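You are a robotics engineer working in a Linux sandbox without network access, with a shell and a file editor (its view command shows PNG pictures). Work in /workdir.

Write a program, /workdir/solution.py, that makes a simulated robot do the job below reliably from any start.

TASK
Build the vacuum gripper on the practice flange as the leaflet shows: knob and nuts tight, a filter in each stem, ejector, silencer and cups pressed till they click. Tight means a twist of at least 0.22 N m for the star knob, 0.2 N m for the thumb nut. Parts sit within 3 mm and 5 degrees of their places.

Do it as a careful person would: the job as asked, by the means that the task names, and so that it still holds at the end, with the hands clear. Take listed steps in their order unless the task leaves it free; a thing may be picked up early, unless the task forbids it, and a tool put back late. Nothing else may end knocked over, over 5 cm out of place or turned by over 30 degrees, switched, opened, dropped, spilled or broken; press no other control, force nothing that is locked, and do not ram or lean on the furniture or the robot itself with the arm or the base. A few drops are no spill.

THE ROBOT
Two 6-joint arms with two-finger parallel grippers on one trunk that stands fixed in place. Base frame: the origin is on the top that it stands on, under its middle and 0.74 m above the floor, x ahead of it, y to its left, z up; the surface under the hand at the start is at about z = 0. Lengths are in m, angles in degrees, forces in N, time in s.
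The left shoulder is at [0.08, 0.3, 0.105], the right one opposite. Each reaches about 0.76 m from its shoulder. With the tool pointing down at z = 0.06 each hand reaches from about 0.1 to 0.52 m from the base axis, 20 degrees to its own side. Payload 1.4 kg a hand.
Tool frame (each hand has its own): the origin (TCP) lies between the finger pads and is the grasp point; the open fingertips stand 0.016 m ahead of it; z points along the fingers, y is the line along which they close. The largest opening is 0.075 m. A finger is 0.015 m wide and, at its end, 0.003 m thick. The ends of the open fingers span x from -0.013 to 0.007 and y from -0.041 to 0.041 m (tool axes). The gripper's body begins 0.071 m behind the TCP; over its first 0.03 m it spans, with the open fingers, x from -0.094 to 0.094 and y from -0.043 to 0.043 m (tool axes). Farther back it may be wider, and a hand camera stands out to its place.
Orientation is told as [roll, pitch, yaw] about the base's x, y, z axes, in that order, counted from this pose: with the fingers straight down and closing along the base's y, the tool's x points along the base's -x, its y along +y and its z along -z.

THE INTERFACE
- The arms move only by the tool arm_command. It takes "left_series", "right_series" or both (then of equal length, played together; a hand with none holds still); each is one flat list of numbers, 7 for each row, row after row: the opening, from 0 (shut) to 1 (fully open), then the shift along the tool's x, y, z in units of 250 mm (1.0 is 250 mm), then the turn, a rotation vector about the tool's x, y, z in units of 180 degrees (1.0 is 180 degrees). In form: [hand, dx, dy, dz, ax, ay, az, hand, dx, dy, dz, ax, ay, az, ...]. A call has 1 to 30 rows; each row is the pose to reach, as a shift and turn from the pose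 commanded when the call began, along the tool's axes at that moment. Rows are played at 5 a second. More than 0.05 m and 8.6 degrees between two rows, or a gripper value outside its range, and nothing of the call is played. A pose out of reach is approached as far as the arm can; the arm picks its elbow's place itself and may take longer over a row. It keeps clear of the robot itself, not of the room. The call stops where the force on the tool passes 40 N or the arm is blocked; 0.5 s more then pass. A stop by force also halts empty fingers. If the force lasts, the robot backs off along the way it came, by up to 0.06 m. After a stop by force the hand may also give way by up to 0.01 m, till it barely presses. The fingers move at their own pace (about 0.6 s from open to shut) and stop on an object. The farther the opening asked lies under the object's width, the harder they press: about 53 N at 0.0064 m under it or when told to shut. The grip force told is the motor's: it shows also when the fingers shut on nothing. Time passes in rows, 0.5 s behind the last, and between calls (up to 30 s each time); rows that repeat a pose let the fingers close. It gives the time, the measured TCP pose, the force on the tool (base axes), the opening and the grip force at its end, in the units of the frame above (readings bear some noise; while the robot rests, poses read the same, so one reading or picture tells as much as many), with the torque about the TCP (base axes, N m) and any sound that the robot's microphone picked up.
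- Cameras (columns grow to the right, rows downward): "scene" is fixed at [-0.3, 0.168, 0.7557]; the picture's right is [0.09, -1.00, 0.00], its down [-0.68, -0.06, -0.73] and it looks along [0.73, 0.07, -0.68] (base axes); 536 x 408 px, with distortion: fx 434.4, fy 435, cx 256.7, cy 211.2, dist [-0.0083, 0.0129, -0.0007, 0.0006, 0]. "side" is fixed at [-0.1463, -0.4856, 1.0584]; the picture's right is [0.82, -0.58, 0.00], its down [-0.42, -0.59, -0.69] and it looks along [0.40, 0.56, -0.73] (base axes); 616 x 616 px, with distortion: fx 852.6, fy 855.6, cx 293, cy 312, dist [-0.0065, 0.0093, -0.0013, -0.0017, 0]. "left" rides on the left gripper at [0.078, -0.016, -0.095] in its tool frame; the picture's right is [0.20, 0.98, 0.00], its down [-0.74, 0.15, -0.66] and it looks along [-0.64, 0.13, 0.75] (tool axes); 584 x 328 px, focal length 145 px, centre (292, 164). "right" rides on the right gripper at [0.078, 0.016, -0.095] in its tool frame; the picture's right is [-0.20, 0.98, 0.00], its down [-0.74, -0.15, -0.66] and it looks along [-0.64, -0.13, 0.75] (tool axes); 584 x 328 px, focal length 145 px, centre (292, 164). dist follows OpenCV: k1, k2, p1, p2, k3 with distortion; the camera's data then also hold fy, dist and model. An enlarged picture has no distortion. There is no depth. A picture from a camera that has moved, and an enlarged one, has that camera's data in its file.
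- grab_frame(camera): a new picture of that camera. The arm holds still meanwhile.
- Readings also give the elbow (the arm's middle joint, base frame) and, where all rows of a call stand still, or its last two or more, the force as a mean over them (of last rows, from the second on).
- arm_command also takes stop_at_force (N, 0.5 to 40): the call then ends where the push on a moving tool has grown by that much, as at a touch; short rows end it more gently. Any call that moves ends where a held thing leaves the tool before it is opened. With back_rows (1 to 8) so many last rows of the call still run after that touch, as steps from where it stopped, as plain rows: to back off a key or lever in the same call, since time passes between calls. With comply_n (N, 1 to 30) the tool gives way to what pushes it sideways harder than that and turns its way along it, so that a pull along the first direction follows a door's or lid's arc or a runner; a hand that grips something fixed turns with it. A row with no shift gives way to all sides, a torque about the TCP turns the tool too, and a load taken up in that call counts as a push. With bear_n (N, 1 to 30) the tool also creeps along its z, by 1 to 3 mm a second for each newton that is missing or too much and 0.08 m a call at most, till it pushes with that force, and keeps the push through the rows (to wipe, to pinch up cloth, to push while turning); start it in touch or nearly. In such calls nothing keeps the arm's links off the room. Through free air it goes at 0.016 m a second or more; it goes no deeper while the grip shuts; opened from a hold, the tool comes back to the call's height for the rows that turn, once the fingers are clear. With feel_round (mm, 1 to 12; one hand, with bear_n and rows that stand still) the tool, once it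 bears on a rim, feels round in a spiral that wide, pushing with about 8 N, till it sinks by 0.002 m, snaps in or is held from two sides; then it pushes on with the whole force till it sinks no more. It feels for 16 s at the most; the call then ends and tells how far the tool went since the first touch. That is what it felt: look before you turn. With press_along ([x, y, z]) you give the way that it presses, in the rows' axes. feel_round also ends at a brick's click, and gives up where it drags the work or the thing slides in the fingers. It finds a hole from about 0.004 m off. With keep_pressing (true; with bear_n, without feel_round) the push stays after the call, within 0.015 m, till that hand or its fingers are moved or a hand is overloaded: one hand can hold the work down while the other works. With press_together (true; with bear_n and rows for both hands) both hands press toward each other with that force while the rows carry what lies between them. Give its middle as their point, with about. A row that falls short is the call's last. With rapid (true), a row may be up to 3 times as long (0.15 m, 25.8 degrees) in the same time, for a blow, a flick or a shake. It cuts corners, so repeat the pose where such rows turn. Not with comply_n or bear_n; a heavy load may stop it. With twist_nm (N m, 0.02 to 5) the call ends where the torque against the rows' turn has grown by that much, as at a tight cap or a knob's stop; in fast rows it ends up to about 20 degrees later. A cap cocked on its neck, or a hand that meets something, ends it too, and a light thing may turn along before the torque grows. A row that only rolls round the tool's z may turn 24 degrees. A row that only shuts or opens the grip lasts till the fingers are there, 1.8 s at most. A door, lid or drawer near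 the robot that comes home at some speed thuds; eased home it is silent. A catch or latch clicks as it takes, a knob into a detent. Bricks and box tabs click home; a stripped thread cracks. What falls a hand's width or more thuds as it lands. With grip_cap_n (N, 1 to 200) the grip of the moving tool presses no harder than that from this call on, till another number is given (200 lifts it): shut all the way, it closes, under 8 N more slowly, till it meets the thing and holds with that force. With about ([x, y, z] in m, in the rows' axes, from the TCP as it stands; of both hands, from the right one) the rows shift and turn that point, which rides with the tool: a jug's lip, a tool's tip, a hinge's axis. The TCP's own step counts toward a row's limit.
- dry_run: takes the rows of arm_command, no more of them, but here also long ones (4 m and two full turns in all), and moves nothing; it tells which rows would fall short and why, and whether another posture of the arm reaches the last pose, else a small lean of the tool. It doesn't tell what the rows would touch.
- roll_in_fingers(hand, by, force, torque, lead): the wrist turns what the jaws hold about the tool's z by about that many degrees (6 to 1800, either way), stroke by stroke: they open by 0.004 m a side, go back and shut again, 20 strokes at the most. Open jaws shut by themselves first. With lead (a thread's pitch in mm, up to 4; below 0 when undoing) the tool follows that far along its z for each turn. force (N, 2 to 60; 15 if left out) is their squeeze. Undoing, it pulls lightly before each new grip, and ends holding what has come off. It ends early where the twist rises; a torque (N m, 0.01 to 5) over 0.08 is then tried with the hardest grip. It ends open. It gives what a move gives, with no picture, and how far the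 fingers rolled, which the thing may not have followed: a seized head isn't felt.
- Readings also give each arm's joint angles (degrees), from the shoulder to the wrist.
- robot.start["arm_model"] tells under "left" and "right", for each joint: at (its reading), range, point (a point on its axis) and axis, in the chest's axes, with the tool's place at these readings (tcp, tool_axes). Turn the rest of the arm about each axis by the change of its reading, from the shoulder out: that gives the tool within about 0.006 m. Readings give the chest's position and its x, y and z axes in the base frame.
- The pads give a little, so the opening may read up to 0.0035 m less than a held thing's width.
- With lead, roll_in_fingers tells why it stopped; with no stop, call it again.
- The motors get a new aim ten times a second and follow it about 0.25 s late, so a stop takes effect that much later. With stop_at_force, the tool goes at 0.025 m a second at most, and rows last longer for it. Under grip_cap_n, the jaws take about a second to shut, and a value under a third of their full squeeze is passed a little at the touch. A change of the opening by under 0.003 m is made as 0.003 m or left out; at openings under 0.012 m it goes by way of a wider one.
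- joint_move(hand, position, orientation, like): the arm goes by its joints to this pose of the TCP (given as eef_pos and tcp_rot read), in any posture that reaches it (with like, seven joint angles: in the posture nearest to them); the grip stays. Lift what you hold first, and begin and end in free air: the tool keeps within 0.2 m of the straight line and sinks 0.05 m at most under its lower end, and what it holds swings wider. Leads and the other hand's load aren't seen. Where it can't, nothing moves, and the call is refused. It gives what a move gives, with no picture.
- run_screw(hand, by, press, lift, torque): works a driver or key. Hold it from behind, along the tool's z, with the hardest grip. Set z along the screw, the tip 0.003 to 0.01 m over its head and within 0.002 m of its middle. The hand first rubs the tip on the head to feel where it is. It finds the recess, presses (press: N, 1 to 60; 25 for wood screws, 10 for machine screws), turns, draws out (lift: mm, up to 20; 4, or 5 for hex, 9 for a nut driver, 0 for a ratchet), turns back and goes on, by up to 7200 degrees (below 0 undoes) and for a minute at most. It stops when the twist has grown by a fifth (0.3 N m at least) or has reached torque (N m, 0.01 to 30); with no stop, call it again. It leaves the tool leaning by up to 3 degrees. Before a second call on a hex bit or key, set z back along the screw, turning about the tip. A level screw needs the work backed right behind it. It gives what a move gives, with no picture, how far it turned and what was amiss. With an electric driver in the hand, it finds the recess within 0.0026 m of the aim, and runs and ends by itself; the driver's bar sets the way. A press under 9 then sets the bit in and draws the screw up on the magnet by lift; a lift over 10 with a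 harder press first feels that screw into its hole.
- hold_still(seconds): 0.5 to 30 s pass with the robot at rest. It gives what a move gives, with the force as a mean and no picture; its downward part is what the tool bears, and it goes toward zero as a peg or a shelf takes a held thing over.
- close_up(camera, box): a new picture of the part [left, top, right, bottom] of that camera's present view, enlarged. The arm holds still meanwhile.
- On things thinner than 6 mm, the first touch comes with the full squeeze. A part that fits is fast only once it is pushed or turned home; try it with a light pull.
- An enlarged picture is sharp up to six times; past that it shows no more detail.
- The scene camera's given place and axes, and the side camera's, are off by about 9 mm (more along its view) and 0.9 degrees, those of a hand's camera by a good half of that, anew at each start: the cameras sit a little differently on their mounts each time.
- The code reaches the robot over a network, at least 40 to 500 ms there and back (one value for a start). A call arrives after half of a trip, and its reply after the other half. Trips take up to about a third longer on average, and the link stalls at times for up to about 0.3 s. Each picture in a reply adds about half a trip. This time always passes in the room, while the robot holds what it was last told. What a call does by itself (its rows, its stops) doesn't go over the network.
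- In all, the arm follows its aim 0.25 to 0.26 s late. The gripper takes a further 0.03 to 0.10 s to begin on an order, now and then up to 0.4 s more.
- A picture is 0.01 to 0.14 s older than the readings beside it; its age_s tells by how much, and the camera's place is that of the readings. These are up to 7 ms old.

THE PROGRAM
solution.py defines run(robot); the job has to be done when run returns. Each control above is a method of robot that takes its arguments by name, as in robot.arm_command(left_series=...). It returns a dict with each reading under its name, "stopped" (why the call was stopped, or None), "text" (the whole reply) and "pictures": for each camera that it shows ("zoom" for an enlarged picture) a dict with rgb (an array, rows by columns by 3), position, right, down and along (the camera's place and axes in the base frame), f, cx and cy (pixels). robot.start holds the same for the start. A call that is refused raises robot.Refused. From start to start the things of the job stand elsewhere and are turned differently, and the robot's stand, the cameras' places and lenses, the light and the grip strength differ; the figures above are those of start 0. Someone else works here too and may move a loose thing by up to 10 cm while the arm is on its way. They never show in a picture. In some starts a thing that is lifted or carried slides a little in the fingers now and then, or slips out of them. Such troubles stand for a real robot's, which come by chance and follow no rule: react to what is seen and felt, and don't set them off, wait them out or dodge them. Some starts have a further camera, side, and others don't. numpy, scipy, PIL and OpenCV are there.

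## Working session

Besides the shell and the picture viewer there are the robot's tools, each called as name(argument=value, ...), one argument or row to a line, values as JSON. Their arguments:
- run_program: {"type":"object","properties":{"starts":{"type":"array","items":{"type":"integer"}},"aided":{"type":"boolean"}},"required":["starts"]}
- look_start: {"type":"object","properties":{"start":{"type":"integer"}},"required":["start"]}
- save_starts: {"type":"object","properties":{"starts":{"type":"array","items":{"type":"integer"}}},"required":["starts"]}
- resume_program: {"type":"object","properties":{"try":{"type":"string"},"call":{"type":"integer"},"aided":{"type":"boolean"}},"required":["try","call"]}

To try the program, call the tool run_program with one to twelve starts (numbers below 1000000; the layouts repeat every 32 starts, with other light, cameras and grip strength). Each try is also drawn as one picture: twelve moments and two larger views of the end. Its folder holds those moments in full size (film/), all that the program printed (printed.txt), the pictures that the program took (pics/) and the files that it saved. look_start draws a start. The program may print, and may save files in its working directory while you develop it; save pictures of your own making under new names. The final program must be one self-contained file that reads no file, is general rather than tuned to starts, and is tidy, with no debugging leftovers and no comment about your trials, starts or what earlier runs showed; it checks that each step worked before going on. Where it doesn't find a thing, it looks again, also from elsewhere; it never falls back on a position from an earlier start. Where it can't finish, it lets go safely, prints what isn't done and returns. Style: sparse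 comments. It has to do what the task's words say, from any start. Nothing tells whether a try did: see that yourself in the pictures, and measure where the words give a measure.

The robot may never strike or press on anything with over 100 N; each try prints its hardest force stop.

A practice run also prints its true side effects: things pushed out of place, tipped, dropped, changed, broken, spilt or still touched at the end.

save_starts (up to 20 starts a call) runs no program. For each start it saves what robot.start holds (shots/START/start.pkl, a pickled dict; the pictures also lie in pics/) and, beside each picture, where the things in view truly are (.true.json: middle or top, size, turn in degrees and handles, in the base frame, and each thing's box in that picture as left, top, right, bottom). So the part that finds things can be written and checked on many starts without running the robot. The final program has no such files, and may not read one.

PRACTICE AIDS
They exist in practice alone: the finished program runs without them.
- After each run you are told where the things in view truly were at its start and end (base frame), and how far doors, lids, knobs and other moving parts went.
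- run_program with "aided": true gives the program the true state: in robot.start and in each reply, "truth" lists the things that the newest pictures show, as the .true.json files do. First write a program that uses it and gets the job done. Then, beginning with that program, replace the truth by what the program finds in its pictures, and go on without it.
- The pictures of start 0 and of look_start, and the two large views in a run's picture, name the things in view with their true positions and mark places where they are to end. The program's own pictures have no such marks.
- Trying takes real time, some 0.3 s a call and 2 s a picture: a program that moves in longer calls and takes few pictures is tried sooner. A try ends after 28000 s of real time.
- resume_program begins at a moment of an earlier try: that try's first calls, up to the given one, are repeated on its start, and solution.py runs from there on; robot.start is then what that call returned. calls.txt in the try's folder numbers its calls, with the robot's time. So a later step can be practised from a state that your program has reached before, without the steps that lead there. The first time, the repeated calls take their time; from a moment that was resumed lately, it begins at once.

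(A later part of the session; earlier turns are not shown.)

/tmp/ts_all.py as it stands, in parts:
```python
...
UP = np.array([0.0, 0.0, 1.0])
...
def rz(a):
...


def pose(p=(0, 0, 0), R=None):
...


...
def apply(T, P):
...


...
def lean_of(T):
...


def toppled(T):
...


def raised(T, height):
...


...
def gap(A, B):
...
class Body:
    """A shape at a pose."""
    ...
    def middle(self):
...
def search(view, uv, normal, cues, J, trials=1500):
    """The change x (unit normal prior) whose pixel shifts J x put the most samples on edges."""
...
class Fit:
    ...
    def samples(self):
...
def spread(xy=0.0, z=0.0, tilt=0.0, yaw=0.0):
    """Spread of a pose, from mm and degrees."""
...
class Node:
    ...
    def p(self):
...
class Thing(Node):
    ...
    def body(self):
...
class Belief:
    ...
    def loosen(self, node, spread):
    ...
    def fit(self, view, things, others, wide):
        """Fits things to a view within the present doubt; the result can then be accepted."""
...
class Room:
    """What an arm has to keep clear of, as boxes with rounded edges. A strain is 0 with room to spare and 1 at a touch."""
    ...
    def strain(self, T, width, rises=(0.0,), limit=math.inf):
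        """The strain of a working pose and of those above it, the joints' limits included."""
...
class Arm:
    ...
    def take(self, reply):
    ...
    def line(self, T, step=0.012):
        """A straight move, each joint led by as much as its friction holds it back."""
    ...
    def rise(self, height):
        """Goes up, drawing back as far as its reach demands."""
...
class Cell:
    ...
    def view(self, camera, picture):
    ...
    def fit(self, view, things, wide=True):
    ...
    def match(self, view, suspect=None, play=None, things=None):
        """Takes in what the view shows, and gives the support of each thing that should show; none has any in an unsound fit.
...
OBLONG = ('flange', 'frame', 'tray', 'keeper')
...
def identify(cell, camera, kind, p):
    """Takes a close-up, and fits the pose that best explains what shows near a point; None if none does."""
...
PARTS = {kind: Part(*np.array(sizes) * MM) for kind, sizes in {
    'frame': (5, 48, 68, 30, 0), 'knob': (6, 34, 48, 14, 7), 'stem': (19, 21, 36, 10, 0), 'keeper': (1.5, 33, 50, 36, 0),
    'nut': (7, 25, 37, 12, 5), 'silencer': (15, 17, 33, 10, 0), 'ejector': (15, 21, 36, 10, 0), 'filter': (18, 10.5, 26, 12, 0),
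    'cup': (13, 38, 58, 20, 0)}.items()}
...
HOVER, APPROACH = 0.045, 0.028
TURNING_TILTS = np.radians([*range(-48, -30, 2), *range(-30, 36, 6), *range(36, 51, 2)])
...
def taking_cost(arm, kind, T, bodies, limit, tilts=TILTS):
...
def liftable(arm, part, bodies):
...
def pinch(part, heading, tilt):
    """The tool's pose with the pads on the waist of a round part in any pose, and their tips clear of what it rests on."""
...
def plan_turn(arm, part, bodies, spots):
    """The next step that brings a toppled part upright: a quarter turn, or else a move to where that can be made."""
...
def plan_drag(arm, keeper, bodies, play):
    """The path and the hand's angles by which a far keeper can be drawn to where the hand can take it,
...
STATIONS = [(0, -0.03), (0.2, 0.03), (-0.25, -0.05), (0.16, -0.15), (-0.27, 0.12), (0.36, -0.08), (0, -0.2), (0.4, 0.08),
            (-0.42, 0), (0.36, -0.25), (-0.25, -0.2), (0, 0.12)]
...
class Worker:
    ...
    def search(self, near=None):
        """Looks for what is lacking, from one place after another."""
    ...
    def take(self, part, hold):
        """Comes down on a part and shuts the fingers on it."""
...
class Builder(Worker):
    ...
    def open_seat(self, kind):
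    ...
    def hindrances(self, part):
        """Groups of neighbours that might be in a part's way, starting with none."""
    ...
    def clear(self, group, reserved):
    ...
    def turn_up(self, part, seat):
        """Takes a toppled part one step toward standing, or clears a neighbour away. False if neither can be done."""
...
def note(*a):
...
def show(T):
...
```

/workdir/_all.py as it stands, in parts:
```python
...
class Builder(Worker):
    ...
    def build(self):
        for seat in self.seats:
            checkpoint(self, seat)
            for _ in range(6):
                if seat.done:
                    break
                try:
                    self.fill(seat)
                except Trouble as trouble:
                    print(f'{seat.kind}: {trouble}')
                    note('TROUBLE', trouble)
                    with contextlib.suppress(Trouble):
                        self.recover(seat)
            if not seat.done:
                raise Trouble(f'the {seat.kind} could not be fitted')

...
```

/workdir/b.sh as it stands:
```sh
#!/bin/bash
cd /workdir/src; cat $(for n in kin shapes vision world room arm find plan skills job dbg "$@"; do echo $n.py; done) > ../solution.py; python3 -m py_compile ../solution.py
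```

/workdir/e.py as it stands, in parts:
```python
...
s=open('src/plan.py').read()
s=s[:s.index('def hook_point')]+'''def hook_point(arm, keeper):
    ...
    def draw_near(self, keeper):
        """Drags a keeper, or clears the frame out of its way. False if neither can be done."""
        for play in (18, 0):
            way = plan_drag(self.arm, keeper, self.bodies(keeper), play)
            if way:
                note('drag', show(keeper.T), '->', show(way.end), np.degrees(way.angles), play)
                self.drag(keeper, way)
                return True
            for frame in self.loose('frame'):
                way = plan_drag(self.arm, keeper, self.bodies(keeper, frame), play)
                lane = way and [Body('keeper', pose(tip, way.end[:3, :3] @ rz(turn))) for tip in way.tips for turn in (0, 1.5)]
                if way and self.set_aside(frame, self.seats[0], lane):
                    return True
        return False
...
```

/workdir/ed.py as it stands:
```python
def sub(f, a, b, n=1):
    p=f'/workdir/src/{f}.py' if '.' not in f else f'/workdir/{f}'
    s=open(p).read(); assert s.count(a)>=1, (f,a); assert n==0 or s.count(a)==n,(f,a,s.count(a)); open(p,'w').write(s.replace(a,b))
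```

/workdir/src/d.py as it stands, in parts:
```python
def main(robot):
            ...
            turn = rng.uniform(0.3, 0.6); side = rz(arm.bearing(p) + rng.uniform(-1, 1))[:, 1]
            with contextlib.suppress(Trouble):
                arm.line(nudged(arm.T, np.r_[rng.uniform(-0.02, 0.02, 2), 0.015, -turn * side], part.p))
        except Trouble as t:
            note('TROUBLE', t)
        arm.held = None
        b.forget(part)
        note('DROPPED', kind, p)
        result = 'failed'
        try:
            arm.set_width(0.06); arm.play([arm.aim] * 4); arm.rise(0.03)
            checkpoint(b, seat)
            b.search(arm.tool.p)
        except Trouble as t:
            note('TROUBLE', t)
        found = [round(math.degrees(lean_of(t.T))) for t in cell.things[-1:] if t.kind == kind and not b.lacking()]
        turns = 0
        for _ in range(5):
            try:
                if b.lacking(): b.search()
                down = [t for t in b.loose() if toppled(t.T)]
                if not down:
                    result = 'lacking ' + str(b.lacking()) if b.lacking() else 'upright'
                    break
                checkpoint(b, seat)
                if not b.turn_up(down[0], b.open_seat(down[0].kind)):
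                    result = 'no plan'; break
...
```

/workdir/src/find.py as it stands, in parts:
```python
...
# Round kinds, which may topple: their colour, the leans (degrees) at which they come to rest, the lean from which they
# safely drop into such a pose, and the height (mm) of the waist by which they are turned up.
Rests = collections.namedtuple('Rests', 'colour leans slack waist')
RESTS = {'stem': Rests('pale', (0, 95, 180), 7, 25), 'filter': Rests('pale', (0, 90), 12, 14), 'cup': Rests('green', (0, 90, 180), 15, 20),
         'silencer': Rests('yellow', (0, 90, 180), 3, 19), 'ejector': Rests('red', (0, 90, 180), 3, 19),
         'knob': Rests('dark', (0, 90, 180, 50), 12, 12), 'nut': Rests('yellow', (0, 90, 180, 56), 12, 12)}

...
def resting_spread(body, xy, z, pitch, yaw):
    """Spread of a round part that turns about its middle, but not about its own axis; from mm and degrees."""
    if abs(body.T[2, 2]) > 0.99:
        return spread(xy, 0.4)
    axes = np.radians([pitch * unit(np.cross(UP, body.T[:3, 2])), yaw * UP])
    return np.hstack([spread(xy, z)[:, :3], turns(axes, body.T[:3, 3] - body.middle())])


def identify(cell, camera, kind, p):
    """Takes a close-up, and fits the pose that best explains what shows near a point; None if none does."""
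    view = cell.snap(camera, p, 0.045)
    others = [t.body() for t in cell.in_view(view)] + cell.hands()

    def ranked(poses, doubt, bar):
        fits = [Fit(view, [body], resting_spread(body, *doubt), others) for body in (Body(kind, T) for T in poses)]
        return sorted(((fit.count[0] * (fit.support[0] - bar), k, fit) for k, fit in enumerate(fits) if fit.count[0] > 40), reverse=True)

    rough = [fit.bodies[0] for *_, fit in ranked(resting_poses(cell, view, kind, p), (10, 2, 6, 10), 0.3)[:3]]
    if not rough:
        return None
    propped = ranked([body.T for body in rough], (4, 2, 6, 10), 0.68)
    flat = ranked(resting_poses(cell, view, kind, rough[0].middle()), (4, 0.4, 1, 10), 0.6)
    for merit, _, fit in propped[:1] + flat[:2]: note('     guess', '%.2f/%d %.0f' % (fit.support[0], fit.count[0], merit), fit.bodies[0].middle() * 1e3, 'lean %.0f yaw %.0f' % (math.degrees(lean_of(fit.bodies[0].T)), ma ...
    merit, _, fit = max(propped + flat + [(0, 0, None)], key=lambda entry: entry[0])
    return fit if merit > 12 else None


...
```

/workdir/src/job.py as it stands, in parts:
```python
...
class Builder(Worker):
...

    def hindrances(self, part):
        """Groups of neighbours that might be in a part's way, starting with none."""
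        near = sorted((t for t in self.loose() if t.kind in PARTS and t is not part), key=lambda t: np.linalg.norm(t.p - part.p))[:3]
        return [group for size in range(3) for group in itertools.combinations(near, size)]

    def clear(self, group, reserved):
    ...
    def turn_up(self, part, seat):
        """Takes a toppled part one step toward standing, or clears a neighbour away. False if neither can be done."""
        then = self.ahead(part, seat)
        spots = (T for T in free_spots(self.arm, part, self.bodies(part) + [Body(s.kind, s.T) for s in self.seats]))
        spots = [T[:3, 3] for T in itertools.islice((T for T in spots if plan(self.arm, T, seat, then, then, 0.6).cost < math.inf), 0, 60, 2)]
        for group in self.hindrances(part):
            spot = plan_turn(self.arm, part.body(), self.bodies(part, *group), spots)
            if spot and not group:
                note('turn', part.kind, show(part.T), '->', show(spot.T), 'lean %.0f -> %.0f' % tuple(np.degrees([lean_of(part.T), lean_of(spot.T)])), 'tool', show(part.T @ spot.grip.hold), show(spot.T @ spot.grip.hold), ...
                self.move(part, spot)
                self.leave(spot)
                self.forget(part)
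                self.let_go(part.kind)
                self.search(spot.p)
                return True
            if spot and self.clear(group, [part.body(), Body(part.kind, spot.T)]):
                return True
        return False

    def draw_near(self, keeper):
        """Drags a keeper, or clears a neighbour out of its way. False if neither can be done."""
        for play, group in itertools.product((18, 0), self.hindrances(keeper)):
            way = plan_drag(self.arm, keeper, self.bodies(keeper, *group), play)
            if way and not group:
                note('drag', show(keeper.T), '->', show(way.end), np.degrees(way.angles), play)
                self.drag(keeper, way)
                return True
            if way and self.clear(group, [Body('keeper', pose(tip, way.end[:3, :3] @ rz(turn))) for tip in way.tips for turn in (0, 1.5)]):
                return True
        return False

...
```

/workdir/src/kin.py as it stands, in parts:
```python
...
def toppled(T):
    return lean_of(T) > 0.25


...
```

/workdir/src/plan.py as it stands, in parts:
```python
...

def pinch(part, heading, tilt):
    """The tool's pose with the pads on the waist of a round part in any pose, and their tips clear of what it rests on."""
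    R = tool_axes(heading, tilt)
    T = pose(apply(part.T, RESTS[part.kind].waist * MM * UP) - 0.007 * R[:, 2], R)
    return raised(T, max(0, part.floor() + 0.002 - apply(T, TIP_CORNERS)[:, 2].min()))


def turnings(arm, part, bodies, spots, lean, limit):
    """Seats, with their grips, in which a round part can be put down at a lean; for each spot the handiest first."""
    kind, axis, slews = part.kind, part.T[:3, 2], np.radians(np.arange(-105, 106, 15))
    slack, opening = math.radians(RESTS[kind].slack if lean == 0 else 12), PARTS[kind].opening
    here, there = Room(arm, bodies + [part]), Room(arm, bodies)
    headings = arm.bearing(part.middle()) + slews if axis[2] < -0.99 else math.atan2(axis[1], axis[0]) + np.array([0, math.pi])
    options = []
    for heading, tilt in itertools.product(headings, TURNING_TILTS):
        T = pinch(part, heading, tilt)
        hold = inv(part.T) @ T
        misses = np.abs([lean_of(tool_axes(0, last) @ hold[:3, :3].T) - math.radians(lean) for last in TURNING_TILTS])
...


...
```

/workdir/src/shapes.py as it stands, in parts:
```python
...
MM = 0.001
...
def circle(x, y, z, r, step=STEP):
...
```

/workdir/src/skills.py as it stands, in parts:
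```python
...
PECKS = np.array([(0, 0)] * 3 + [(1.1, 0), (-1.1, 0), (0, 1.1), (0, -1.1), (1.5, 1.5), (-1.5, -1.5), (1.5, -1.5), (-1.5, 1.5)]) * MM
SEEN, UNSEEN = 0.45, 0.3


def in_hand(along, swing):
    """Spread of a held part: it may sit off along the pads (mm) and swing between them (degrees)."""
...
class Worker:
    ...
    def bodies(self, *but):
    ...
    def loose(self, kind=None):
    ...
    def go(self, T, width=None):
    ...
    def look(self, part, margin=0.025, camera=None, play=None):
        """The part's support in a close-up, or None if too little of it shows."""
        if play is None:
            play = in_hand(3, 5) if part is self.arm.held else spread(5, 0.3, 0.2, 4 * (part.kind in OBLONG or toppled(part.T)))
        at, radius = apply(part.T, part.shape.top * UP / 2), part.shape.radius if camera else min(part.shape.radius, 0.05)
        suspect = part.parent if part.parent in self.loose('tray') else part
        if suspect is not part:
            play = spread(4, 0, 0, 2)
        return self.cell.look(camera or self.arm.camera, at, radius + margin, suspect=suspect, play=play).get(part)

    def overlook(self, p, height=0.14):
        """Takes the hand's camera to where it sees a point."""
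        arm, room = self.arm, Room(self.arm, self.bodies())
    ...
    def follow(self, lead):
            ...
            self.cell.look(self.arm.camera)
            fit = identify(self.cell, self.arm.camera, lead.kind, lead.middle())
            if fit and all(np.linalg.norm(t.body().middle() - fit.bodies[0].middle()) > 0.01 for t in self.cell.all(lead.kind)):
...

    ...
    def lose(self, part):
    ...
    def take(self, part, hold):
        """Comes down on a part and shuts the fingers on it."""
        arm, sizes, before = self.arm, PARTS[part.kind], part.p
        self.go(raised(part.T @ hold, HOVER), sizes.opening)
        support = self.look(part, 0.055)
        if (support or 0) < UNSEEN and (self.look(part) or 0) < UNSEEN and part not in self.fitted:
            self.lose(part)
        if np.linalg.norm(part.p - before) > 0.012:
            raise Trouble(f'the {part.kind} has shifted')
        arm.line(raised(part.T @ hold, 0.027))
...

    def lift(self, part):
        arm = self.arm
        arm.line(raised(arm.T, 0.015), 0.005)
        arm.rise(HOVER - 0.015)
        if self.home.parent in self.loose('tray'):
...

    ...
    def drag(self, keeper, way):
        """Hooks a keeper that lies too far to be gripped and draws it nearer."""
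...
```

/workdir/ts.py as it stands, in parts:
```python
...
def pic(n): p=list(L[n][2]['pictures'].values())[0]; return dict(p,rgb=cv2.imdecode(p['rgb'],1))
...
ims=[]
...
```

View /workdir/v/a.png

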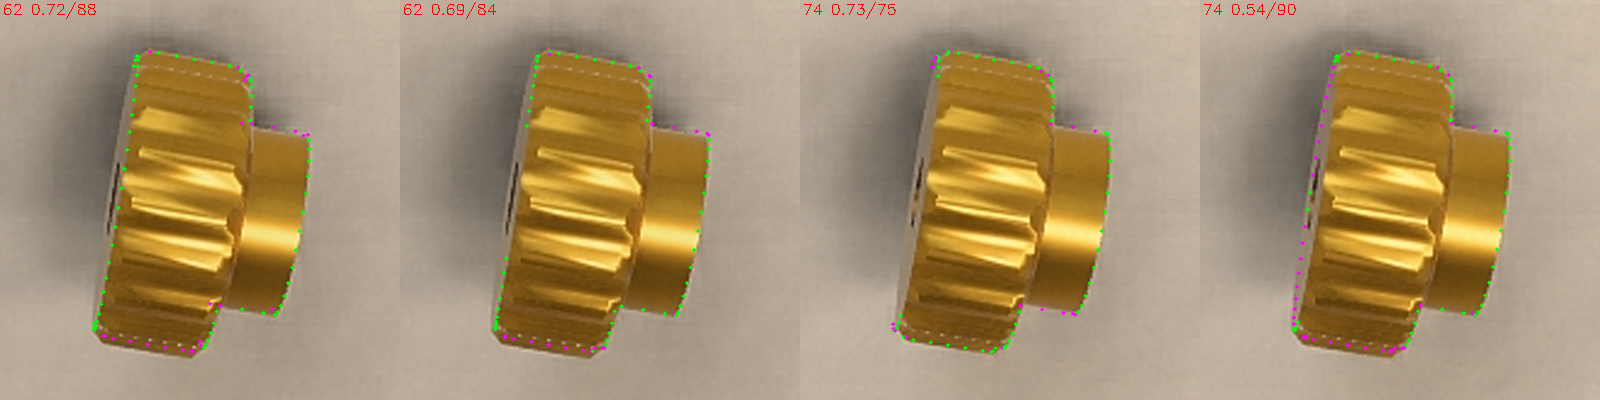

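```bash
cd /workdir && python3 - <<'E'
from ed import sub
sub('kin',"lean_of(T) > 0.25","lean_of(T) > 0.45")
sub('find',"""and the height (mm) of the waist by which they are turned up.
Rests = collections.namedtuple('Rests', 'colour leans slack waist')
RESTS = {'stem': Rests('pale', (0, 95, 180), 7, 25), 'filter': Rests('pale', (0, 90), 12, 14), 'cup': Rests('green', (0, 90, 180), 15, 20),
         'silencer': Rests('yellow', (0, 90, 180), 3, 19), 'ejector': Rests('red', (0, 90, 180), 3, 19),
         'knob': Rests('dark', (0, 90, 180, 50), 12, 12), 'nut': Rests('yellow', (0, 90, 180, 56), 12, 12)}""",
"""and the heights (mm) at which they can be pinched.
Rests = collections.namedtuple('Rests', 'colour leans slack waists')
RESTS = {'stem': Rests('pale', (0, 95, 180), 7, (25, 14, 35)), 'filter': Rests('pale', (0, 90), 12, (14, 20, 6)),
         'silencer': Rests('yellow', (0, 90, 180), 3, (19, 27, 7)), 'ejector': Rests('red', (0, 90, 180), 3, (19, 27, 7)),
         'knob': Rests('dark', (0, 90, 180, 50), 12, (12,)), 'nut': Rests('yellow', (0, 90, 180, 56), 12, (12,)),
         'cup': Rests('green', (0, 90, 180), 15, (20,))}""")
sub('find',"""        return spread(xy, 0.4)
""","""        return spread(xy, 0.4, pitch * (body.kind == 'filter'))
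""")
sub('find',"def identify(cell, camera, kind, p):","def identify(cell, camera, kind, p, least=12):")
sub('find',"if fit.count[0] > 40), reverse","if fit.count[0] > 30), reverse")
sub('find',"max(propped + flat + [(0, 0, None)], key=lambda entry: entry[0])\n    return fit if merit > 12 else None",
 "max(propped + flat + [(least, 0, None)], key=lambda entry: entry[0])\n    return fit")
sub('find',"    merit, _, fit = max(propped + flat + [(least, 0, None)], key=lambda entry: entry[0])\n    return fit","    return max(propped + flat + [(least, 0, None)], key=lambda entry: entry[0])[2]")
sub('skills',"identify(self.cell, self.arm.camera, lead.kind, lead.middle())","identify(self.cell, self.arm.camera, lead.kind, lead.middle(), 5 if RESTS[lead.kind].colour == 'pale' else -10)")
sub('plan',"def pinch(part, heading, tilt):\n    \"\"\"The tool's pose with the pads on the waist of","def pinch(part, waist, heading, tilt):\n    \"\"\"The tool's pose with the pads on a waist of")
sub('plan',"RESTS[part.kind].waist * MM * UP","waist * MM * UP")
sub('plan',"""    for heading, tilt in itertools.product(headings, TURNING_TILTS):
        T = pinch(part, heading, tilt)
""","""    for waist, heading, tilt in itertools.product(RESTS[kind].waists, headings, TURNING_TILTS):
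        if waist != RESTS[kind].waists[0] and len(options) > 5:
            break
        T = pinch(part, waist, heading, tilt)
""")
sub('job','''    def hindrances(self, part):
        """Groups of neighbours that might be in a part's way, starting with none."""
        near = sorted((t for t in self.loose() if t.kind in PARTS and t is not part), key=lambda t: np.linalg.norm(t.p - part.p))[:3]
        return [group for size in range(3) for group in itertools.combinations(near, size)]
''','''    def despite(self, part, planner):
        """The smallest groups of neighbours without which the planner finds a way for a part, each with that way."""
        near = sorted((t for t in self.loose() if t.kind in PARTS and t is not part), key=lambda t: np.linalg.norm(t.p - part.p))[:3]
        enough = []
        for group in (group for size in range(3) for group in itertools.combinations(near, size)):
            way = not any(set(smaller) <= set(group) for smaller in enough) and planner(self.bodies(part, *group))
            if way:
                enough.append(group)
                yield group, way
''')
sub('job','''        for group in self.hindrances(part):
            spot = plan_turn(self.arm, part.body(), self.bodies(part, *group), spots)
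            if spot and not group:''','''        for group, spot in self.despite(part, lambda bodies: plan_turn(self.arm, part.body(), bodies, spots)):
            if not group:''')
sub('job',"            if spot and self.clear(","            if self.clear(")
sub('job','''        for play, group in itertools.product((18, 0), self.hindrances(keeper)):
            way = plan_drag(self.arm, keeper, self.bodies(keeper, *group), play)
            if way and not group:
                note('drag', show(keeper.T), '->', show(way.end), np.degrees(way.angles), play)
                self.drag(keeper, way)
                return True
            if way and self.clear(group, [Body('keeper', pose(tip, way.end[:3, :3] @ rz(turn))) for tip in way.tips for turn in (0, 1.5)]):
                return True
''','''        for play in (18, 0):
            for group, way in self.despite(keeper, lambda bodies: plan_drag(self.arm, keeper, bodies, play)):
                if not group:
                    note('drag', show(keeper.T), '->', show(way.end), np.degrees(way.angles), play)
                    self.drag(keeper, way)
                    return True
                if self.clear(group, [Body('keeper', pose(tip, way.end[:3, :3] @ rz(turn))) for tip in way.tips for turn in (0, 1.5)]):
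                    return True
''')
# leaning in a pocket
sub('skills','''        if play is None:
            play = in_hand(3, 5) if part is self.arm.held else spread(5, 0.3, 0.2, 4 * (part.kind in OBLONG or toppled(part.T)))
        at, radius = apply(part.T, part.shape.top * UP / 2), part.shape.radius if camera else min(part.shape.radius, 0.05)
        suspect = part.parent if part.parent in self.loose('tray') else part
        if suspect is not part:
            play = spread(4, 0, 0, 2)
''','''        suspect = part
        if play is None and part.parent in self.loose('tray'):
            suspect, play = part.parent, spread(4, 0, 0, 2)
        elif play is None:
            play = in_hand(3, 5) if part is self.arm.held else spread(5, 0.3, 0.2, 4 * (part.kind in OBLONG or toppled(part.T)))
        at, radius = apply(part.T, part.shape.top * UP / 2), part.shape.radius if camera else min(part.shape.radius, 0.05)
''')
sub('skills','''        arm, sizes, before = self.arm, PARTS[part.kind], part.p
        self.go(raised(part.T @ hold, HOVER), sizes.opening)
        support = self.look(part, 0.055)
        if (support or 0) < UNSEEN and (self.look(part) or 0) < UNSEEN and part not in self.fitted:
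            self.lose(part)
        if np.linalg.norm(part.p - before) > 0.012:
''','''        arm, sizes, before = self.arm, PARTS[part.kind], part.T @ hold
        self.go(raised(before, HOVER), sizes.opening)
        if (self.look(part, 0.055) or 0) < SEEN and part not in self.fitted:
            if (self.look(part, play=LEANING if part.parent else None) or 0) < UNSEEN:
                self.lose(part)
        if (np.linalg.norm(gap(before, part.T @ hold).reshape(2, 3), axis=1) > (0.012, 0.15)).any():
''')
sub('skills',"SEEN, UNSEEN = 0.45, 0.3\n","SEEN, UNSEEN = 0.45, 0.3\nLEANING = spread(1.2, 0.7, 11)\n")
sub('skills',"        arm.line(raised(arm.T, 0.015), 0.005)\n        arm.rise(HOVER","        arm.line(pose(0.015 * (UP if toppled(part.T) else part.T[:3, 2])) @ arm.T, 0.005)\n        arm.rise(HOVER")
sub('d',"        for _ in range(5):\n","        for _ in range(6):\n            if SPY.n > n0 + 200: result = 'too long'; break\n")
sub('d',"        result = 'failed'\n","        result, n0 = 'failed', SPY.n\n")
E
grep -n "raised(part.T @ hold\|arm.line(part.T" src/skills.py
cat > /tmp/t8.py <<'E'
import sys; sys.argv=['ts.py','046_start8','none']
exec(open('/workdir/ts.py').read())
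b=g['restore'](run,42); cell=b.cell
part=[t for t in b.loose() if toppled(t.T)][0]; seat=b.open_seat('stem')
class Stop(Exception): pass
def move(p,s): print('MOVE',p.kind,show(p.T),show(s.T),show(s.grip.hold)); raise Stop
b.move=move; t0=time.time()
try: print(b.turn_up(part,seat))
except Stop: pass
print(time.time()-t0)
for k in (44,45):
    v=cell.view(b.arm.camera,pic(k)); f=[t for t in b.loose('filter')][0]
    print(cell.match(v,suspect=f,play=LEANING).get(f), show(f.local))
E
python3 /tmp/t8.py
```

```text
145:        arm.line(raised(part.T @ hold, 0.027))
146:        arm.settle(raised(part.T @ hold, 0.025), 0.003, 1)
148:        arm.line(part.T @ hold)
False
15.44141149520874
[42 0]    loosened filter 0.00 -> 0.00
[42 0]    look left cup7/127 tray0/71 stem2/47 stem21/97 filt0/36 filt12/25 stem20/191 x2 0 UNSOUND
0.0 [-96. -25.   4.] [-0. -0. -0.]
[42 0]    loosened filter 0.00 -> 0.00
[42 0]    look left tray0/17 filt0/36 stem10/128 x2 0 UNSOUND
0.0 [-96. -25.   4.] [-0. -0. -0.]
```

```bash
cd /workdir && cat > /tmp/t8.py <<'E'
import sys; sys.argv=['ts.py','046_start8','none']
exec(open('/workdir/ts.py').read())
b=g['restore'](run,42); cell=b.cell; arm=b.arm
part=[t for t in b.loose() if toppled(t.T)][0]; seat=b.open_seat('stem')
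near=sorted((t for t in b.loose() if t.kind in PARTS and t is not part), key=lambda t: np.linalg.norm(t.p - part.p))[:3]
print([(t.kind,show(t.T)) for t in near])
for grp in [(),near[:1],near[1:2],near[2:],near[:2],near[1:],near[::2],near]:
    B=b.bodies(part,*grp); here=Room(arm,B+[part.body()]); ax=part.T[:3,2]
    print(len(grp),liftable(arm,part,B),[(w,round(min(here.strain(pinch(part.body(),w,math.atan2(ax[1],ax[0])+h,t),0.036,(0,0.022,0.045)) for t in TURNING_TILTS),2)) for w in (25,14,35,8) for h in (0,math.pi)])
for t in near: print(t.kind,taking_cost(arm,t.kind,t.T,b.bodies(t),0.95))
arm.take(L[43][2])
for k in (44,45):
    v=cell.view(b.arm.camera,pic(k)); f=[t for t in b.loose('filter')][0]
    print(cell.match(v,suspect=f if k==45 else None,play=LEANING).get(f), show(f.local))
E
python3 /tmp/t8.py
```

```text
[('stem', '[411.5  26.7  14. ] [  -0.    -0.  -125.2]'), ('filter', '[370.7  55.3   4. ] [  -0.    -0.  -125.2]'), ('filter', '[398.4  94.5   4. ] [  -0.    -0.  -125.2]')]
0 True [(25, inf), (25, np.float64(1.11)), (14, inf), (14, np.float64(0.92)), (35, inf), (35, np.float64(1.06)), (8, inf), (8, np.float64(0.47))]
1 True [(25, inf), (25, np.float64(1.11)), (14, inf), (14, np.float64(0.92)), (35, inf), (35, np.float64(1.06)), (8, inf), (8, np.float64(0.47))]
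1 True [(25, inf), (25, np.float64(0.34)), (14, inf), (14, np.float64(0.44)), (35, inf), (35, np.float64(0.41)), (8, inf), (8, np.float64(0.47))]
1 True [(25, inf), (25, np.float64(1.11)), (14, inf), (14, np.float64(0.92)), (35, inf), (35, np.float64(1.06)), (8, inf), (8, np.float64(0.47))]
2 True [(25, inf), (25, np.float64(0.34)), (14, inf), (14, np.float64(0.44)), (35, inf), (35, np.float64(0.41)), (8, inf), (8, np.float64(0.47))]
2 True [(25, inf), (25, np.float64(0.34)), (14, inf), (14, np.float64(0.44)), (35, inf), (35, np.float64(0.41)), (8, inf), (8, np.float64(0.47))]
2 True [(25, inf), (25, np.float64(1.11)), (14, inf), (14, np.float64(0.92)), (35, inf), (35, np.float64(1.06)), (8, inf), (8, np.float64(0.47))]
3 True [(25, inf), (25, np.float64(0.34)), (14, inf), (14, np.float64(0.44)), (35, inf), (35, np.float64(0.41)), (8, inf), (8, np.float64(0.47))]
stem 0.3090948167537181
filter inf
filter 0.21754008169743239
[42 0]    look left cup96/97 tray71/71 stem80/40 stem91/104 filt5/37 filt0/24 stem83/194 x2 7 
0.05405405405405406 [-96. -25.   4.] [-0. -0. -0.]
[42 0]    loosened filter 0.00 -> 0.00
[42 0]    look left tray100/16 filt0/37 stem86/144 x2 3 
0.0 [-96. -25.   4.] [-0. -0. -0.]
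```

```bash
cd /workdir && python3 - <<'E'
from ed import sub
sub('skills',"def look(self, part, margin=0.025, camera=None, play=None):","def look(self, part, margin=0.025, camera=None, play=None, things=None):")
sub('skills',"suspect=suspect, play=play).get(part)","suspect=suspect, play=play, things=things).get(part)")
sub('skills',"self.look(part, play=LEANING if part.parent else None) or 0","self.look(part, play=LEANING if part.parent else None, things=[part]) or 0")
sub('skills',"sizes.width + 0.006:","sizes.width + 0.008:")
sub('find',"(25, 14, 35)","(25, 11, 35)")
E
cat > /tmp/t8.py <<'E'
import sys; sys.argv=['ts.py','046_start8','none']
exec(open('/workdir/ts.py').read())
b=g['restore'](run,42); cell=b.cell; arm=b.arm
part=[t for t in b.loose() if toppled(t.T)][0]; seat=b.open_seat('stem')
class Stop(Exception): pass
def move(p,s): print('MOVE',p.kind,show(p.T),show(s.T),show(s.grip.hold)); raise Stop
b.move=move; t0=time.time()
try: print(b.turn_up(part,seat))
except Stop: pass
print(time.time()-t0)
arm.take(L[43][2])
for k in (44,45):
    v=cell.view(b.arm.camera,pic(k)); f=[t for t in b.loose('filter')][0]
    print(cell.match(v,suspect=f if k==45 else None,play=LEANING,things=[f] if k==45 else None).get(f), show(f.local))
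E
python3 /tmp/t8.py
```

```text
[42 0] turn stem [396.6  46.3  26.3] [176.2  86.8 -51.6] -> [316.5 320.7  14.2] [176.2  86.8   0.8] lean 93 -> 93 tool [388.7  55.   32.6] [180.    6.  132.2] [304.8 319.7  20.5] [-180.     6.  -175.4] 0.74
MOVE stem [396.6  46.3  26.3] [176.2  86.8 -51.6] [316.5 320.7  14.2] [176.2  86.8   0.8] [-7.   0.  11.3] [180.  -87.2  -0.2]
13.238178491592407
[42 0]    look left cup96/97 tray71/71 stem80/40 stem91/104 filt5/37 filt0/24 stem83/194 x2 7 
0.05405405405405406 [-96. -25.   4.] [-0. -0. -0.]
[42 0]    loosened filter 0.03 -> 0.53
[42 0]    look left filt2/37 x2 0 UNSOUND
0.0 [-96. -25.   4.] [-0. -0. -0.]
```

```bash
cd /workdir && cat > /tmp/t8.py <<'E'
import sys; sys.argv=['ts.py','046_start8','none']
exec(open('/workdir/ts.py').read())
b=g['restore'](run,42); cell=b.cell; arm=b.arm
arm.take(L[43][2])
v=cell.view(b.arm.camera,pic(44)); cell.match(v)
for k,j in ((44,0),(44,1),(45,0)):
    v=cell.view(b.arm.camera,pic(k)); t=b.loose('filter')[j]
    P=cell.belief.P.copy(); cell.belief.loosen(t,LEANING); f=cell.fit(v,[t]); cell.belief.P=P
    print(f.support,f.count,show(f.bodies[0].T),show(t.T))
    im=v.rgb[:,:,::-1].copy(); uv=f.samples()[0]; k=250/max(np.ptp(uv,axis=0)); im=cv2.resize(im,None,fx=k,fy=k,interpolation=cv2.INTER_CUBIC)
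    for u,ok in zip(uv,f.found): cv2.circle(im,tuple(int(x) for x in ((u+.5)*k-.5)*16),25,(0,255,0) if ok else (255,0,255),-1,cv2.LINE_AA,4)
    c=((uv.min(0)+uv.max(0))/2*k).astype(int); ims.append(np.pad(im,((200,200),(200,200),(0,0)))[c[1]:c[1]+400,c[0]:c[0]+400].copy())
cv2.imwrite('/workdir/v/a.png',np.hstack(ims))
E
rm -f v/*.png; python3 /tmp/t8.py
```

```text
[42 0]    look left cup96/97 tray71/71 stem80/40 stem91/104 filt5/37 filt0/24 stem83/194 x2 7 
[0.72] [36] [398.1  94.2   4.3] [  12.8  -17.6 -127.2] [398.6  94.6   4. ] [  -0.    -0.  -125.2]
[1.] [33] [371.9  54.6   5.1] [   7.1   15.7 -124.3] [370.9  55.4   4. ] [  -0.    -0.  -125.2]
[0.53] [36] [398.2  95.5   4.3] [  11.   -14.9 -126.7] [398.6  94.6   4. ] [  -0.    -0.  -125.2]
```

View /workdir/v/a.png

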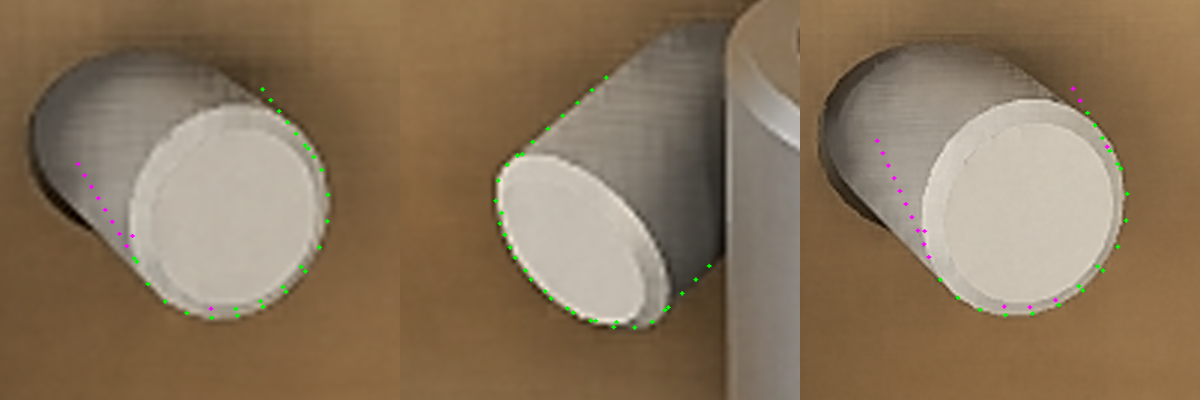

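```bash
cd /workdir && python3 - <<'E'
from ed import sub
sub('skills',"self.look(part, play=LEANING if","self.look(part, 0.05, play=LEANING if")
sub('d',"            b.search(arm.tool.p)\n","            b.search(arm.tool.p)\n")
sub('d',"""def main(robot):
""","""def main(robot):
    global STATIONS
""")
sub('d',"    key = int(","    STATIONS = STATIONS[:4]\n    key = int(")
E
./b.sh d
```

```text
(no output)
```

run_program(
  starts=[1,8,10],
  aided=true,
)

```text
start 1: the simulator could not run this start; take another

start 8: the program ran to its end; ended at 372 s after 359 calls; force stops 0; side effects: none; picture: runs/047_start8/film.png
truly, at the start (base frame, m): gripper frame middle [0.526, 0.474, 0.02], turned -167.0 degrees; cup stem middle [0.44, 0.07, 0.029], turned -126.0 degrees; filter middle [0.399, 0.099, 0.016], turned -126.0 degrees; cup stem middle [0.412, 0.031, 0.029], turned -126.0 degrees; filter middle [0.371, 0.06, 0.016], turned -126.0 degrees; cup stem middle [0.384, -0.008, 0.029], turned -126.0 degrees; filter middle [0.343, 0.021, 0.016], turned -126.0 degrees; cup stem middle [0.356, -0.047, 0.029], turned -126.0 degrees; filter middle [0.315, -0.018, 0.016], turned -126.0 degrees; keeper plate middle [0.698, 0.418, 0.016], turned -41.0 degrees; keeper plate middle [0.752, 0.37, 0.016], turned -41.0 degrees; star knob middle [0.331, 0.239, 0.008], turned -132.0 degrees; suction cup middle [0.498, 0.151, 0.018], turned -140.0 degrees; suction cup middle [0.312, 0.165, 0.018], turned -125.0 degrees; suction cup middle [0.192, 0.142, 0.018], turned -170.0 degrees; suction cup middle [0.215, 0.06, 0.018], turned -105.0 degrees
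truly, at the end (base frame, m): gripper frame middle [0.526, 0.474, 0.02], turned -167.0 degrees; cup stem middle [0.303, 0.319, 0.025], turned -91.0 degrees; filter middle [0.399, 0.102, 0.017], turned -147.0 degrees; cup stem middle [0.412, 0.031, 0.029], turned -126.0 degrees; filter middle [0.372, 0.056, 0.017], turned -124.0 degrees; cup stem middle [0.384, -0.008, 0.029], turned -126.0 degrees; filter middle [0.343, 0.021, 0.016], turned -125.0 degrees; cup stem middle [0.356, -0.047, 0.029], turned -126.0 degrees; filter middle [0.316, -0.018, 0.016], turned -126.0 degrees; keeper plate middle [0.698, 0.418, 0.016], turned -41.0 degrees; keeper plate middle [0.752, 0.37, 0.016], turned -41.0 degrees; star knob middle [0.332, 0.244, 0.008], turned -127.0 degrees; suction cup middle [0.498, 0.151, 0.018], turned -140.0 degrees; suction cup middle [0.345, 0.413, 0.018], turned 170.0 degrees; suction cup middle [0.192, 0.142, 0.018], turned -170.0 degrees; suction cup middle [0.215, 0.06, 0.018], turned -105.0 degrees
stem found lean [93] steps 1 upright call 71
silencer found lean [88] steps 1 upright call 113
cup found lean [90] steps 2 upright call 175
nut found lean [0] steps 0 upright call 199
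filter found lean [] steps 0 lacking ['filter'] call 358
calls 359 real 649 cpu 135

start 10: the simulator could not run this start; take another
```

```bash
cd /workdir; ls runs | tail -7; for r in 046_start13 047_start1 047_start10; do echo == $r; ls runs/$r 2>/dev/null | head -20 | tr '\n' ' '; tail -5 runs/$r/notes.txt 2>/dev/null | cut -c1-200; done; df -h /workdir /tmp | cat; free -g; du -sh runs
```

```text
045_start84
046_start1
046_start13
046_start8
047_start1
047_start10
047_start8
== 046_start13
ck_23.pkl ck_36.pkl ck_42.pkl fits notes.txt pics printed.txt solution.py texts.txt [42 53]    look left knob85/105 x2 0 
[42 53] found stray knob [344.5 247.2  15.1] [-180.    0. -180.]
[42 53] ===== knob 1 real 84 cpu 11
[42 53] RESULT knob no plan
[42 53] route [(0, 7)] cost 3 worst 0.00
== 047_start1
ck_22.pkl ck_36.pkl ck_42.pkl fits notes.txt pics printed.txt solution.py texts.txt [42 45]    look left nut82/139 x2 1 
[42 45] found stray nut [273.8  79.2  16.6] [-180.    0. -180.]
[42 45] ===== nut 8 real 57 cpu 9
[42 45] RESULT nut no plan
[42 45] route [(0, 7)] cost 3 worst 0.00
== 047_start10
ck_23.pkl ck_36.pkl ck_42.pkl ck_58.pkl ck_80.pkl ck_93.pkl ck_99.pkl fits notes.txt pics printed.txt solution.py texts.txt [99 135]    look left cup95/166 x2 0 
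[99 135] found stray cup [395.8 358.7  35.2] [180.   0. 180.]
[99 135] ===== cup 16 real 169 cpu 31
[99 135] RESULT cup no plan
[99 135] route [(0, 7)] cost 3 worst 0.00
Filesystem      Size  Used Avail Use% Mounted on
/dev/vda        252G  6.3G   75G   8% /
/dev/vda        252G  6.3G   75G   8% /
               total        used        free      shared  buff/cache   available
Mem:               3           0           3           0           0           3
Swap:              0           0           0
4.4G	runs
```

```bash
cd /workdir && grep -v "candidate\|route\|   look\|stroke" runs/047_start8/notes.txt | cut -c1-260 | sed -n '15,150p'
```

```text
[26 17]    loosened tray 0.61 -> 0.61
[27 18] take stem [ 1.19 -0.1   0.62] [-0.3 -0.9  0.7]
[28 19] took stem 0.0209 [ 6.9  0.  32. ] [158.2   1.3 -86.7]
[31 22]    loosened stem 0.76 -> 0.77
[31 22] lifted [ 7.   0.3 31.7] [157.7   0.9 -86.5] [-0.6 -0.2 -1.2]
[32 24] DROPPED stem [0.44 0.06 0.01]
[35 28] ===== stem 2 real 42 cpu 6
[38 29]    patch stem [374.  74.  15.] 0.18
[38 29]    patch stem [458.  -6.  15.] 0.11
[38 29]    patch stem [410.  44.  15.] 0.11
[38 29]    patch stem [516.  54.  15.] 0.10
[39 29]      guess 0.47/140 -29 [376.51  67.89  25.2 ] lean 87 yaw -47
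[39 29]      guess 0.44/137 -22 [376.26  68.    27.01] lean 94 yaw -47
[39 29]      guess 0.43/139 -23 [376.29  67.95  27.01] lean 94 yaw -47
[40 29]      guess 0.34/131 -44 [488.17 -22.31  13.81] lean 91 yaw -32
[40 29]      guess 0.46/134 -19 [487.73 -31.26  13.09] lean 95 yaw -10
[40 29]      guess 0.38/119 -26 [492.44 -19.21  13.07] lean 95 yaw -46
[41 29]      guess 0.72/138 5 [385.16  58.63  26.12] lean 93 yaw 133
[41 29]      guess 0.70/138 13 [384.84  58.9   26.7 ] lean 93 yaw 133
[41 29]      guess 0.69/139 13 [384.83  58.92  26.72] lean 93 yaw 133
[44 34]      guess 0.78/171 17 [385.54  58.31  25.36] lean 93 yaw 133
[44 34]      guess 0.77/172 29 [385.29  58.45  25.87] lean 93 yaw 133
[44 34]      guess 0.76/169 27 [385.3   58.45  25.85] lean 93 yaw 133
[44 34] found stray stem [395.7  47.4  26.4] [176.   86.7 -50.7]
[44 34] ===== stem 2 real 57 cpu 12
[44 34] turn stem [395.7  47.4  26.4] [176.   86.7 -50.7] -> [301.5 320.7  10.6] [  0.    5.3 -85.2] lean 93 -> 5 tool [368.6  76.3  29.6] [180.   42.  133.3] [301.3 322.6  50.3] [180.  -46.  -85.4] 1.91
[48 53]    loosened stem 0.78 -> 0.49
[50 57] take stem [ 0.53 -1.07  0.39] [-0.5  0.   1.1]
[51 58] took stem 0.0206 [-28.3  -0.   29.4] [-179.7  -51.2   -0.4]
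[54 61]    loosened stem 0.73 -> 0.70
[54 61] lifted [-28.3  -0.1  28.7] [-179.7  -50.8   -0.4] [ 0.  -0.1 -0.9]
[56 67]    loosened stem 0.79 -> 0.75
[57 70]   at [3.  0.7 1.1] [-0.1 -1.4  0.5] [ 0.6 -0.1  2.1]
[63 78]    patch stem [316. 318.  15.] 0.37
[63 78]    patch stem [396. 274.  15.] 0.33
[64 78]      guess 0.66/174 -3 [302.8  316.43  25.12] lean 0 yaw 0
[64 78]      guess 0.66/174 11 [302.82 316.43  25.08] lean 0 yaw 0
[64 78]      guess 0.26/95 -32 [303.3  316.61  24.97] lean 180 yaw 0
[65 78]      guess 0.02/108 -71 [386.8  275.32  25.  ] lean 180 yaw 0
[65 78]      guess 0.02/108 -63 [386.8  275.32  25.  ] lean 180 yaw 0
[65 78]      guess 0.01/160 -94 [386.8  275.32  25.  ] lean 0 yaw 0
[67 78]    patch stem [296. 282.  15.] 0.28
[67 78]    patch stem [308. 330.  15.] 0.22
[67 78]    patch stem [400. 276.  15.] 0.20
[68 78]      guess 0.85/194 33 [302.74 316.12  25.05] lean 0 yaw 0
[68 78]      guess 0.85/194 49 [302.74 316.12  25.04] lean 0 yaw 0
[68 78]      guess 0.70/128 13 [300.81 305.72  12.99] lean 95 yaw -101
[71 83]      guess 0.65/178 -5 [302.83 316.31  25.3 ] lean 0 yaw 0
[71 83]      guess 0.66/178 11 [302.88 316.32  25.22] lean 0 yaw 0
[71 83]      guess 0.33/108 -29 [303.51 316.52  24.59] lean 180 yaw 0
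[71 83] found stray stem [302.9 316.3  10.3] [0. 0. 0.]
[71 83] RESULT stem upright
[71 83] ===== silencer 10 real 129 cpu 31
[73 87]    loosened tray 0.72 -> 0.73
[76 90] take silencer [-0.85  0.99 -1.33] [ 0.3 -0.4  0.7]
[77 91] took silencer 0.0165 [ 6.6 -0.  30.1] [ 165.1   -6.1 -111.6]
[80 94]    loosened silencer 0.75 -> 0.73
[80 94] lifted [ 6.8 -0.  30.4] [ 166.2   -5.6 -111.7] [ 0.5 -0.4 -1. ]
[81 96] DROPPED silencer [ 0.29 -0.06  0.01]
[84 100] ===== silencer 10 real 145 cpu 32
[86 102]    patch silencer [276. -52.  15.] 0.63
[87 102]      guess 0.80/119 14 [273.6  -47.84  21.51] lean 88 yaw 146
[87 102]      guess 0.81/119 25 [273.33 -47.45  22.32] lean 88 yaw 146
[87 102]      guess 0.49/118 -13 [267.57 -43.5   22.55] lean 92 yaw -34
[90 104]      guess 0.79/119 13 [272.92 -48.42  21.57] lean 89 yaw 146
[90 104]      guess 0.80/118 23 [272.66 -48.07  22.33] lean 88 yaw 146
[90 104]      guess 0.50/120 -12 [266.85 -44.07  22.58] lean 91 yaw -34
[90 104] found stray silencer [282.1 -54.6  21.7] [  2.4  88.4 148.1]
[90 104] ===== silencer 10 real 153 cpu 34
[90 104] turn silencer [282.1 -54.6  21.7] [  2.4  88.4 148.1] -> [197.7 -41.    9. ] [ 0.   0.4 22.1] lean 88 -> 0 tool [262.  -40.9  27.7] [180.   50.  145.6] [193.  -43.   33.6] [180. -38.  22.] 1.52
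[94 114]    loosened silencer 0.70 -> 0.88
[97 121] take silencer [ 0.33 -0.4  -0.02] [0.7 0.5 0.2]
[98 122] took silencer 0.0165 [-11.3  -0.   22.7] [-179.9  -38.5   -0.1]
[101 125]    loosened silencer 0.77 -> 0.95
[101 125] lifted [-12.6   0.   22. ] [180.  -41.3  -0.1] [-0.2 -0.7 -0.2]
[104 134]   at [ 0.8 -0.   0.5] [-0.1 -0.8 -0.3] [-0.3  0.5  3. ]
[109 141]    patch silencer [204. -46.  15.] 0.55
[109 141]    patch silencer [436.  68.  15.] 0.11
[109 141]    patch silencer [286. -62.  15.] 0.08
[110 141]      guess 0.80/88 10 [199.96 -39.93  20.76] lean 0 yaw 0
[110 141]      guess 0.80/88 17 [200.   -40.01  20.59] lean 0 yaw 0
[110 141]      guess 0.46/96 -14 [201.26 -42.76  20.86] lean 180 yaw 0
[113 144]      guess 0.77/101 9 [199.71 -39.9   20.91] lean 0 yaw 0
[113 144]      guess 0.76/100 16 [199.76 -40.    20.73] lean 0 yaw 0
[113 144]      guess 0.41/100 -19 [201.25 -43.45  20.13] lean 180 yaw 0
[113 144] found stray silencer [199.7 -39.8   9.6] [0. 0. 0.]
[113 144] RESULT silencer upright
[113 144] ===== cup 16 real 201 cpu 43
[118 151] take cup [ 0.81 -0.82  1.86] [-0.7  0.1  0.1]
[119 153] took cup 0.0368 [ 5.3 -0.  25.1] [-165.8  -24.   148.1]
[122 155]    loosened cup 0.10 -> 0.33
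[122 155] lifted [ 5.3  0.  25.1] [-165.8  -24.   148.1] [ 0.4 -0.6 -0.3]
[123 159] STOP None stopped in row 7 (left hand): the held thing left the tool; the commanded pose is now the measured one
[123 159] DROPPED cup [0.31 0.16 0.  ]
[126 163] ===== cup 16 real 221 cpu 45
[129 165]    loosened knob 0.08 -> 0.91
[129 165]    patch cup [348. 186.  15.] 0.69
[130 165]      guess 0.97/230 68 [341.84 183.94  19.2 ] lean 90 yaw 44
[130 165]      guess 0.98/221 83 [340.73 184.1   20.58] lean 89 yaw 44
[130 165]      guess 0.98/213 80 [340.69 184.06  20.56] lean 89 yaw 45
[133 168]      guess 0.89/213 45 [341.74 183.78  19.42] lean 90 yaw 44
[133 168]      guess 0.93/212 71 [341.13 183.97  20.43] lean 89 yaw 44
[133 168]      guess 0.90/209 64 [341.1  183.97  20.44] lean 89 yaw 44
[133 168] found stray cup [329.  171.7  19.7] [-12.9  89.5  31.2]
[133 168] ===== cup 16 real 235 cpu 48
[133 168] turn cup [329.  171.7  19.7] [-12.9  89.5  31.2] -> [317.5 141.6  21.2] [-12.9  89.5 135.5] lean 90 -> 90 tool [343.3 185.6  26.9] [180.    0.   44.1] [300.5 152.   28.4] [180.    0.  148.4] 0.06
[138 183] take cup [-0.31  0.49  1.37] [ 0.5 -0.5  0.1]
[139 185] took cup 0.0351 [-18.3  -0.    4. ] [168.2 -89.4  11.8]
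[142 188]    loosened cup 0.28 -> 0.40
[142 188] lifted [-18.3  -0.    4. ] [168.2 -89.4  11.8] [ 0.2 -0.4 -0.4]
[144 192]    loosened cup 0.35 -> 0.51
[145 195]   at [ 2.5  1.  -0.4] [0.1 0.1 0.1] [0.7 0.2 4.5]
[150 200]    patch cup [302. 150.  15.] 0.66
[151 200]      guess 0.95/198 53 [301.63 150.51  19.36] lean 90 yaw 148
[151 200]      guess 0.93/198 66 [301.22 150.71  20.46] lean 91 yaw 148
[151 200]      guess 0.30/222 -66 [298.32 152.43  21.25] lean 90 yaw -32
[154 203]      guess 0.93/205 52 [301.61 150.4   19.62] lean 90 yaw 148
[154 203]      guess 0.93/203 67 [301.21 150.6   20.4 ] lean 90 yaw 148
[154 203]      guess 0.25/214 -75 [297.92 152.56  21.21] lean 90 yaw -32
[154 203] found stray cup [316.4 141.3  20. ] [-178.7   89.7  -30.4]
[154 203] ===== cup 16 real 282 cpu 58
[154 203] turn cup [316.4 141.3  20. ] [-178.7   89.7  -30.4] -> [343.7 409.8   3.7] [ -0.   14.3 -84.6] lean 90 -> 14 tool [295.7 154.1  25.4] [180.   38.  148.4] [343.7 409.2  28.6] [180.  -38.  -84.6] 1.20
[159 215] take cup [ 0.27 -0.73  1.03] [-0.7  0.3  0.4]
[160 217] took cup 0.0351 [-18.2  -0.   17.8] [180.  -52.8   0. ]
[163 220]    loosened cup 0.32 -> 0.33
[163 220] lifted [-18.1  -0.   18.2] [179.9 -52.7   0. ] [-0.1  0.2 -0.6]
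[165 226]    loosened cup 0.37 -> 0.53
[166 229]   at [-0.6 -0.1 -1.5] [ 0.   0.1 -0. ] [0.2 0.3 0.7]
[171 236]    patch cup [352. 414.  15.] 0.67
[172 236]      guess 0.98/165 50 [343.98 410.59  17.84] lean 0 yaw 0
[172 236]      guess 0.98/165 63 [344.01 410.61  17.76] lean 0 yaw 0
[172 236]      guess 0.48/157 -18 [351.91 414.62  17.78] lean 180 yaw 0
[175 239]      guess 0.96/170 48 [343.86 410.62  17.82] lean 0 yaw 0
[175 239]      guess 0.96/170 62 [343.89 410.64  17.77] lean 0 yaw 0
[175 239]      guess 0.39/168 -35 [353.22 415.44  17.84] lean 180 yaw 0
[175 239] found stray cup [343.9 410.7   0.3] [0. 0. 0.]
```

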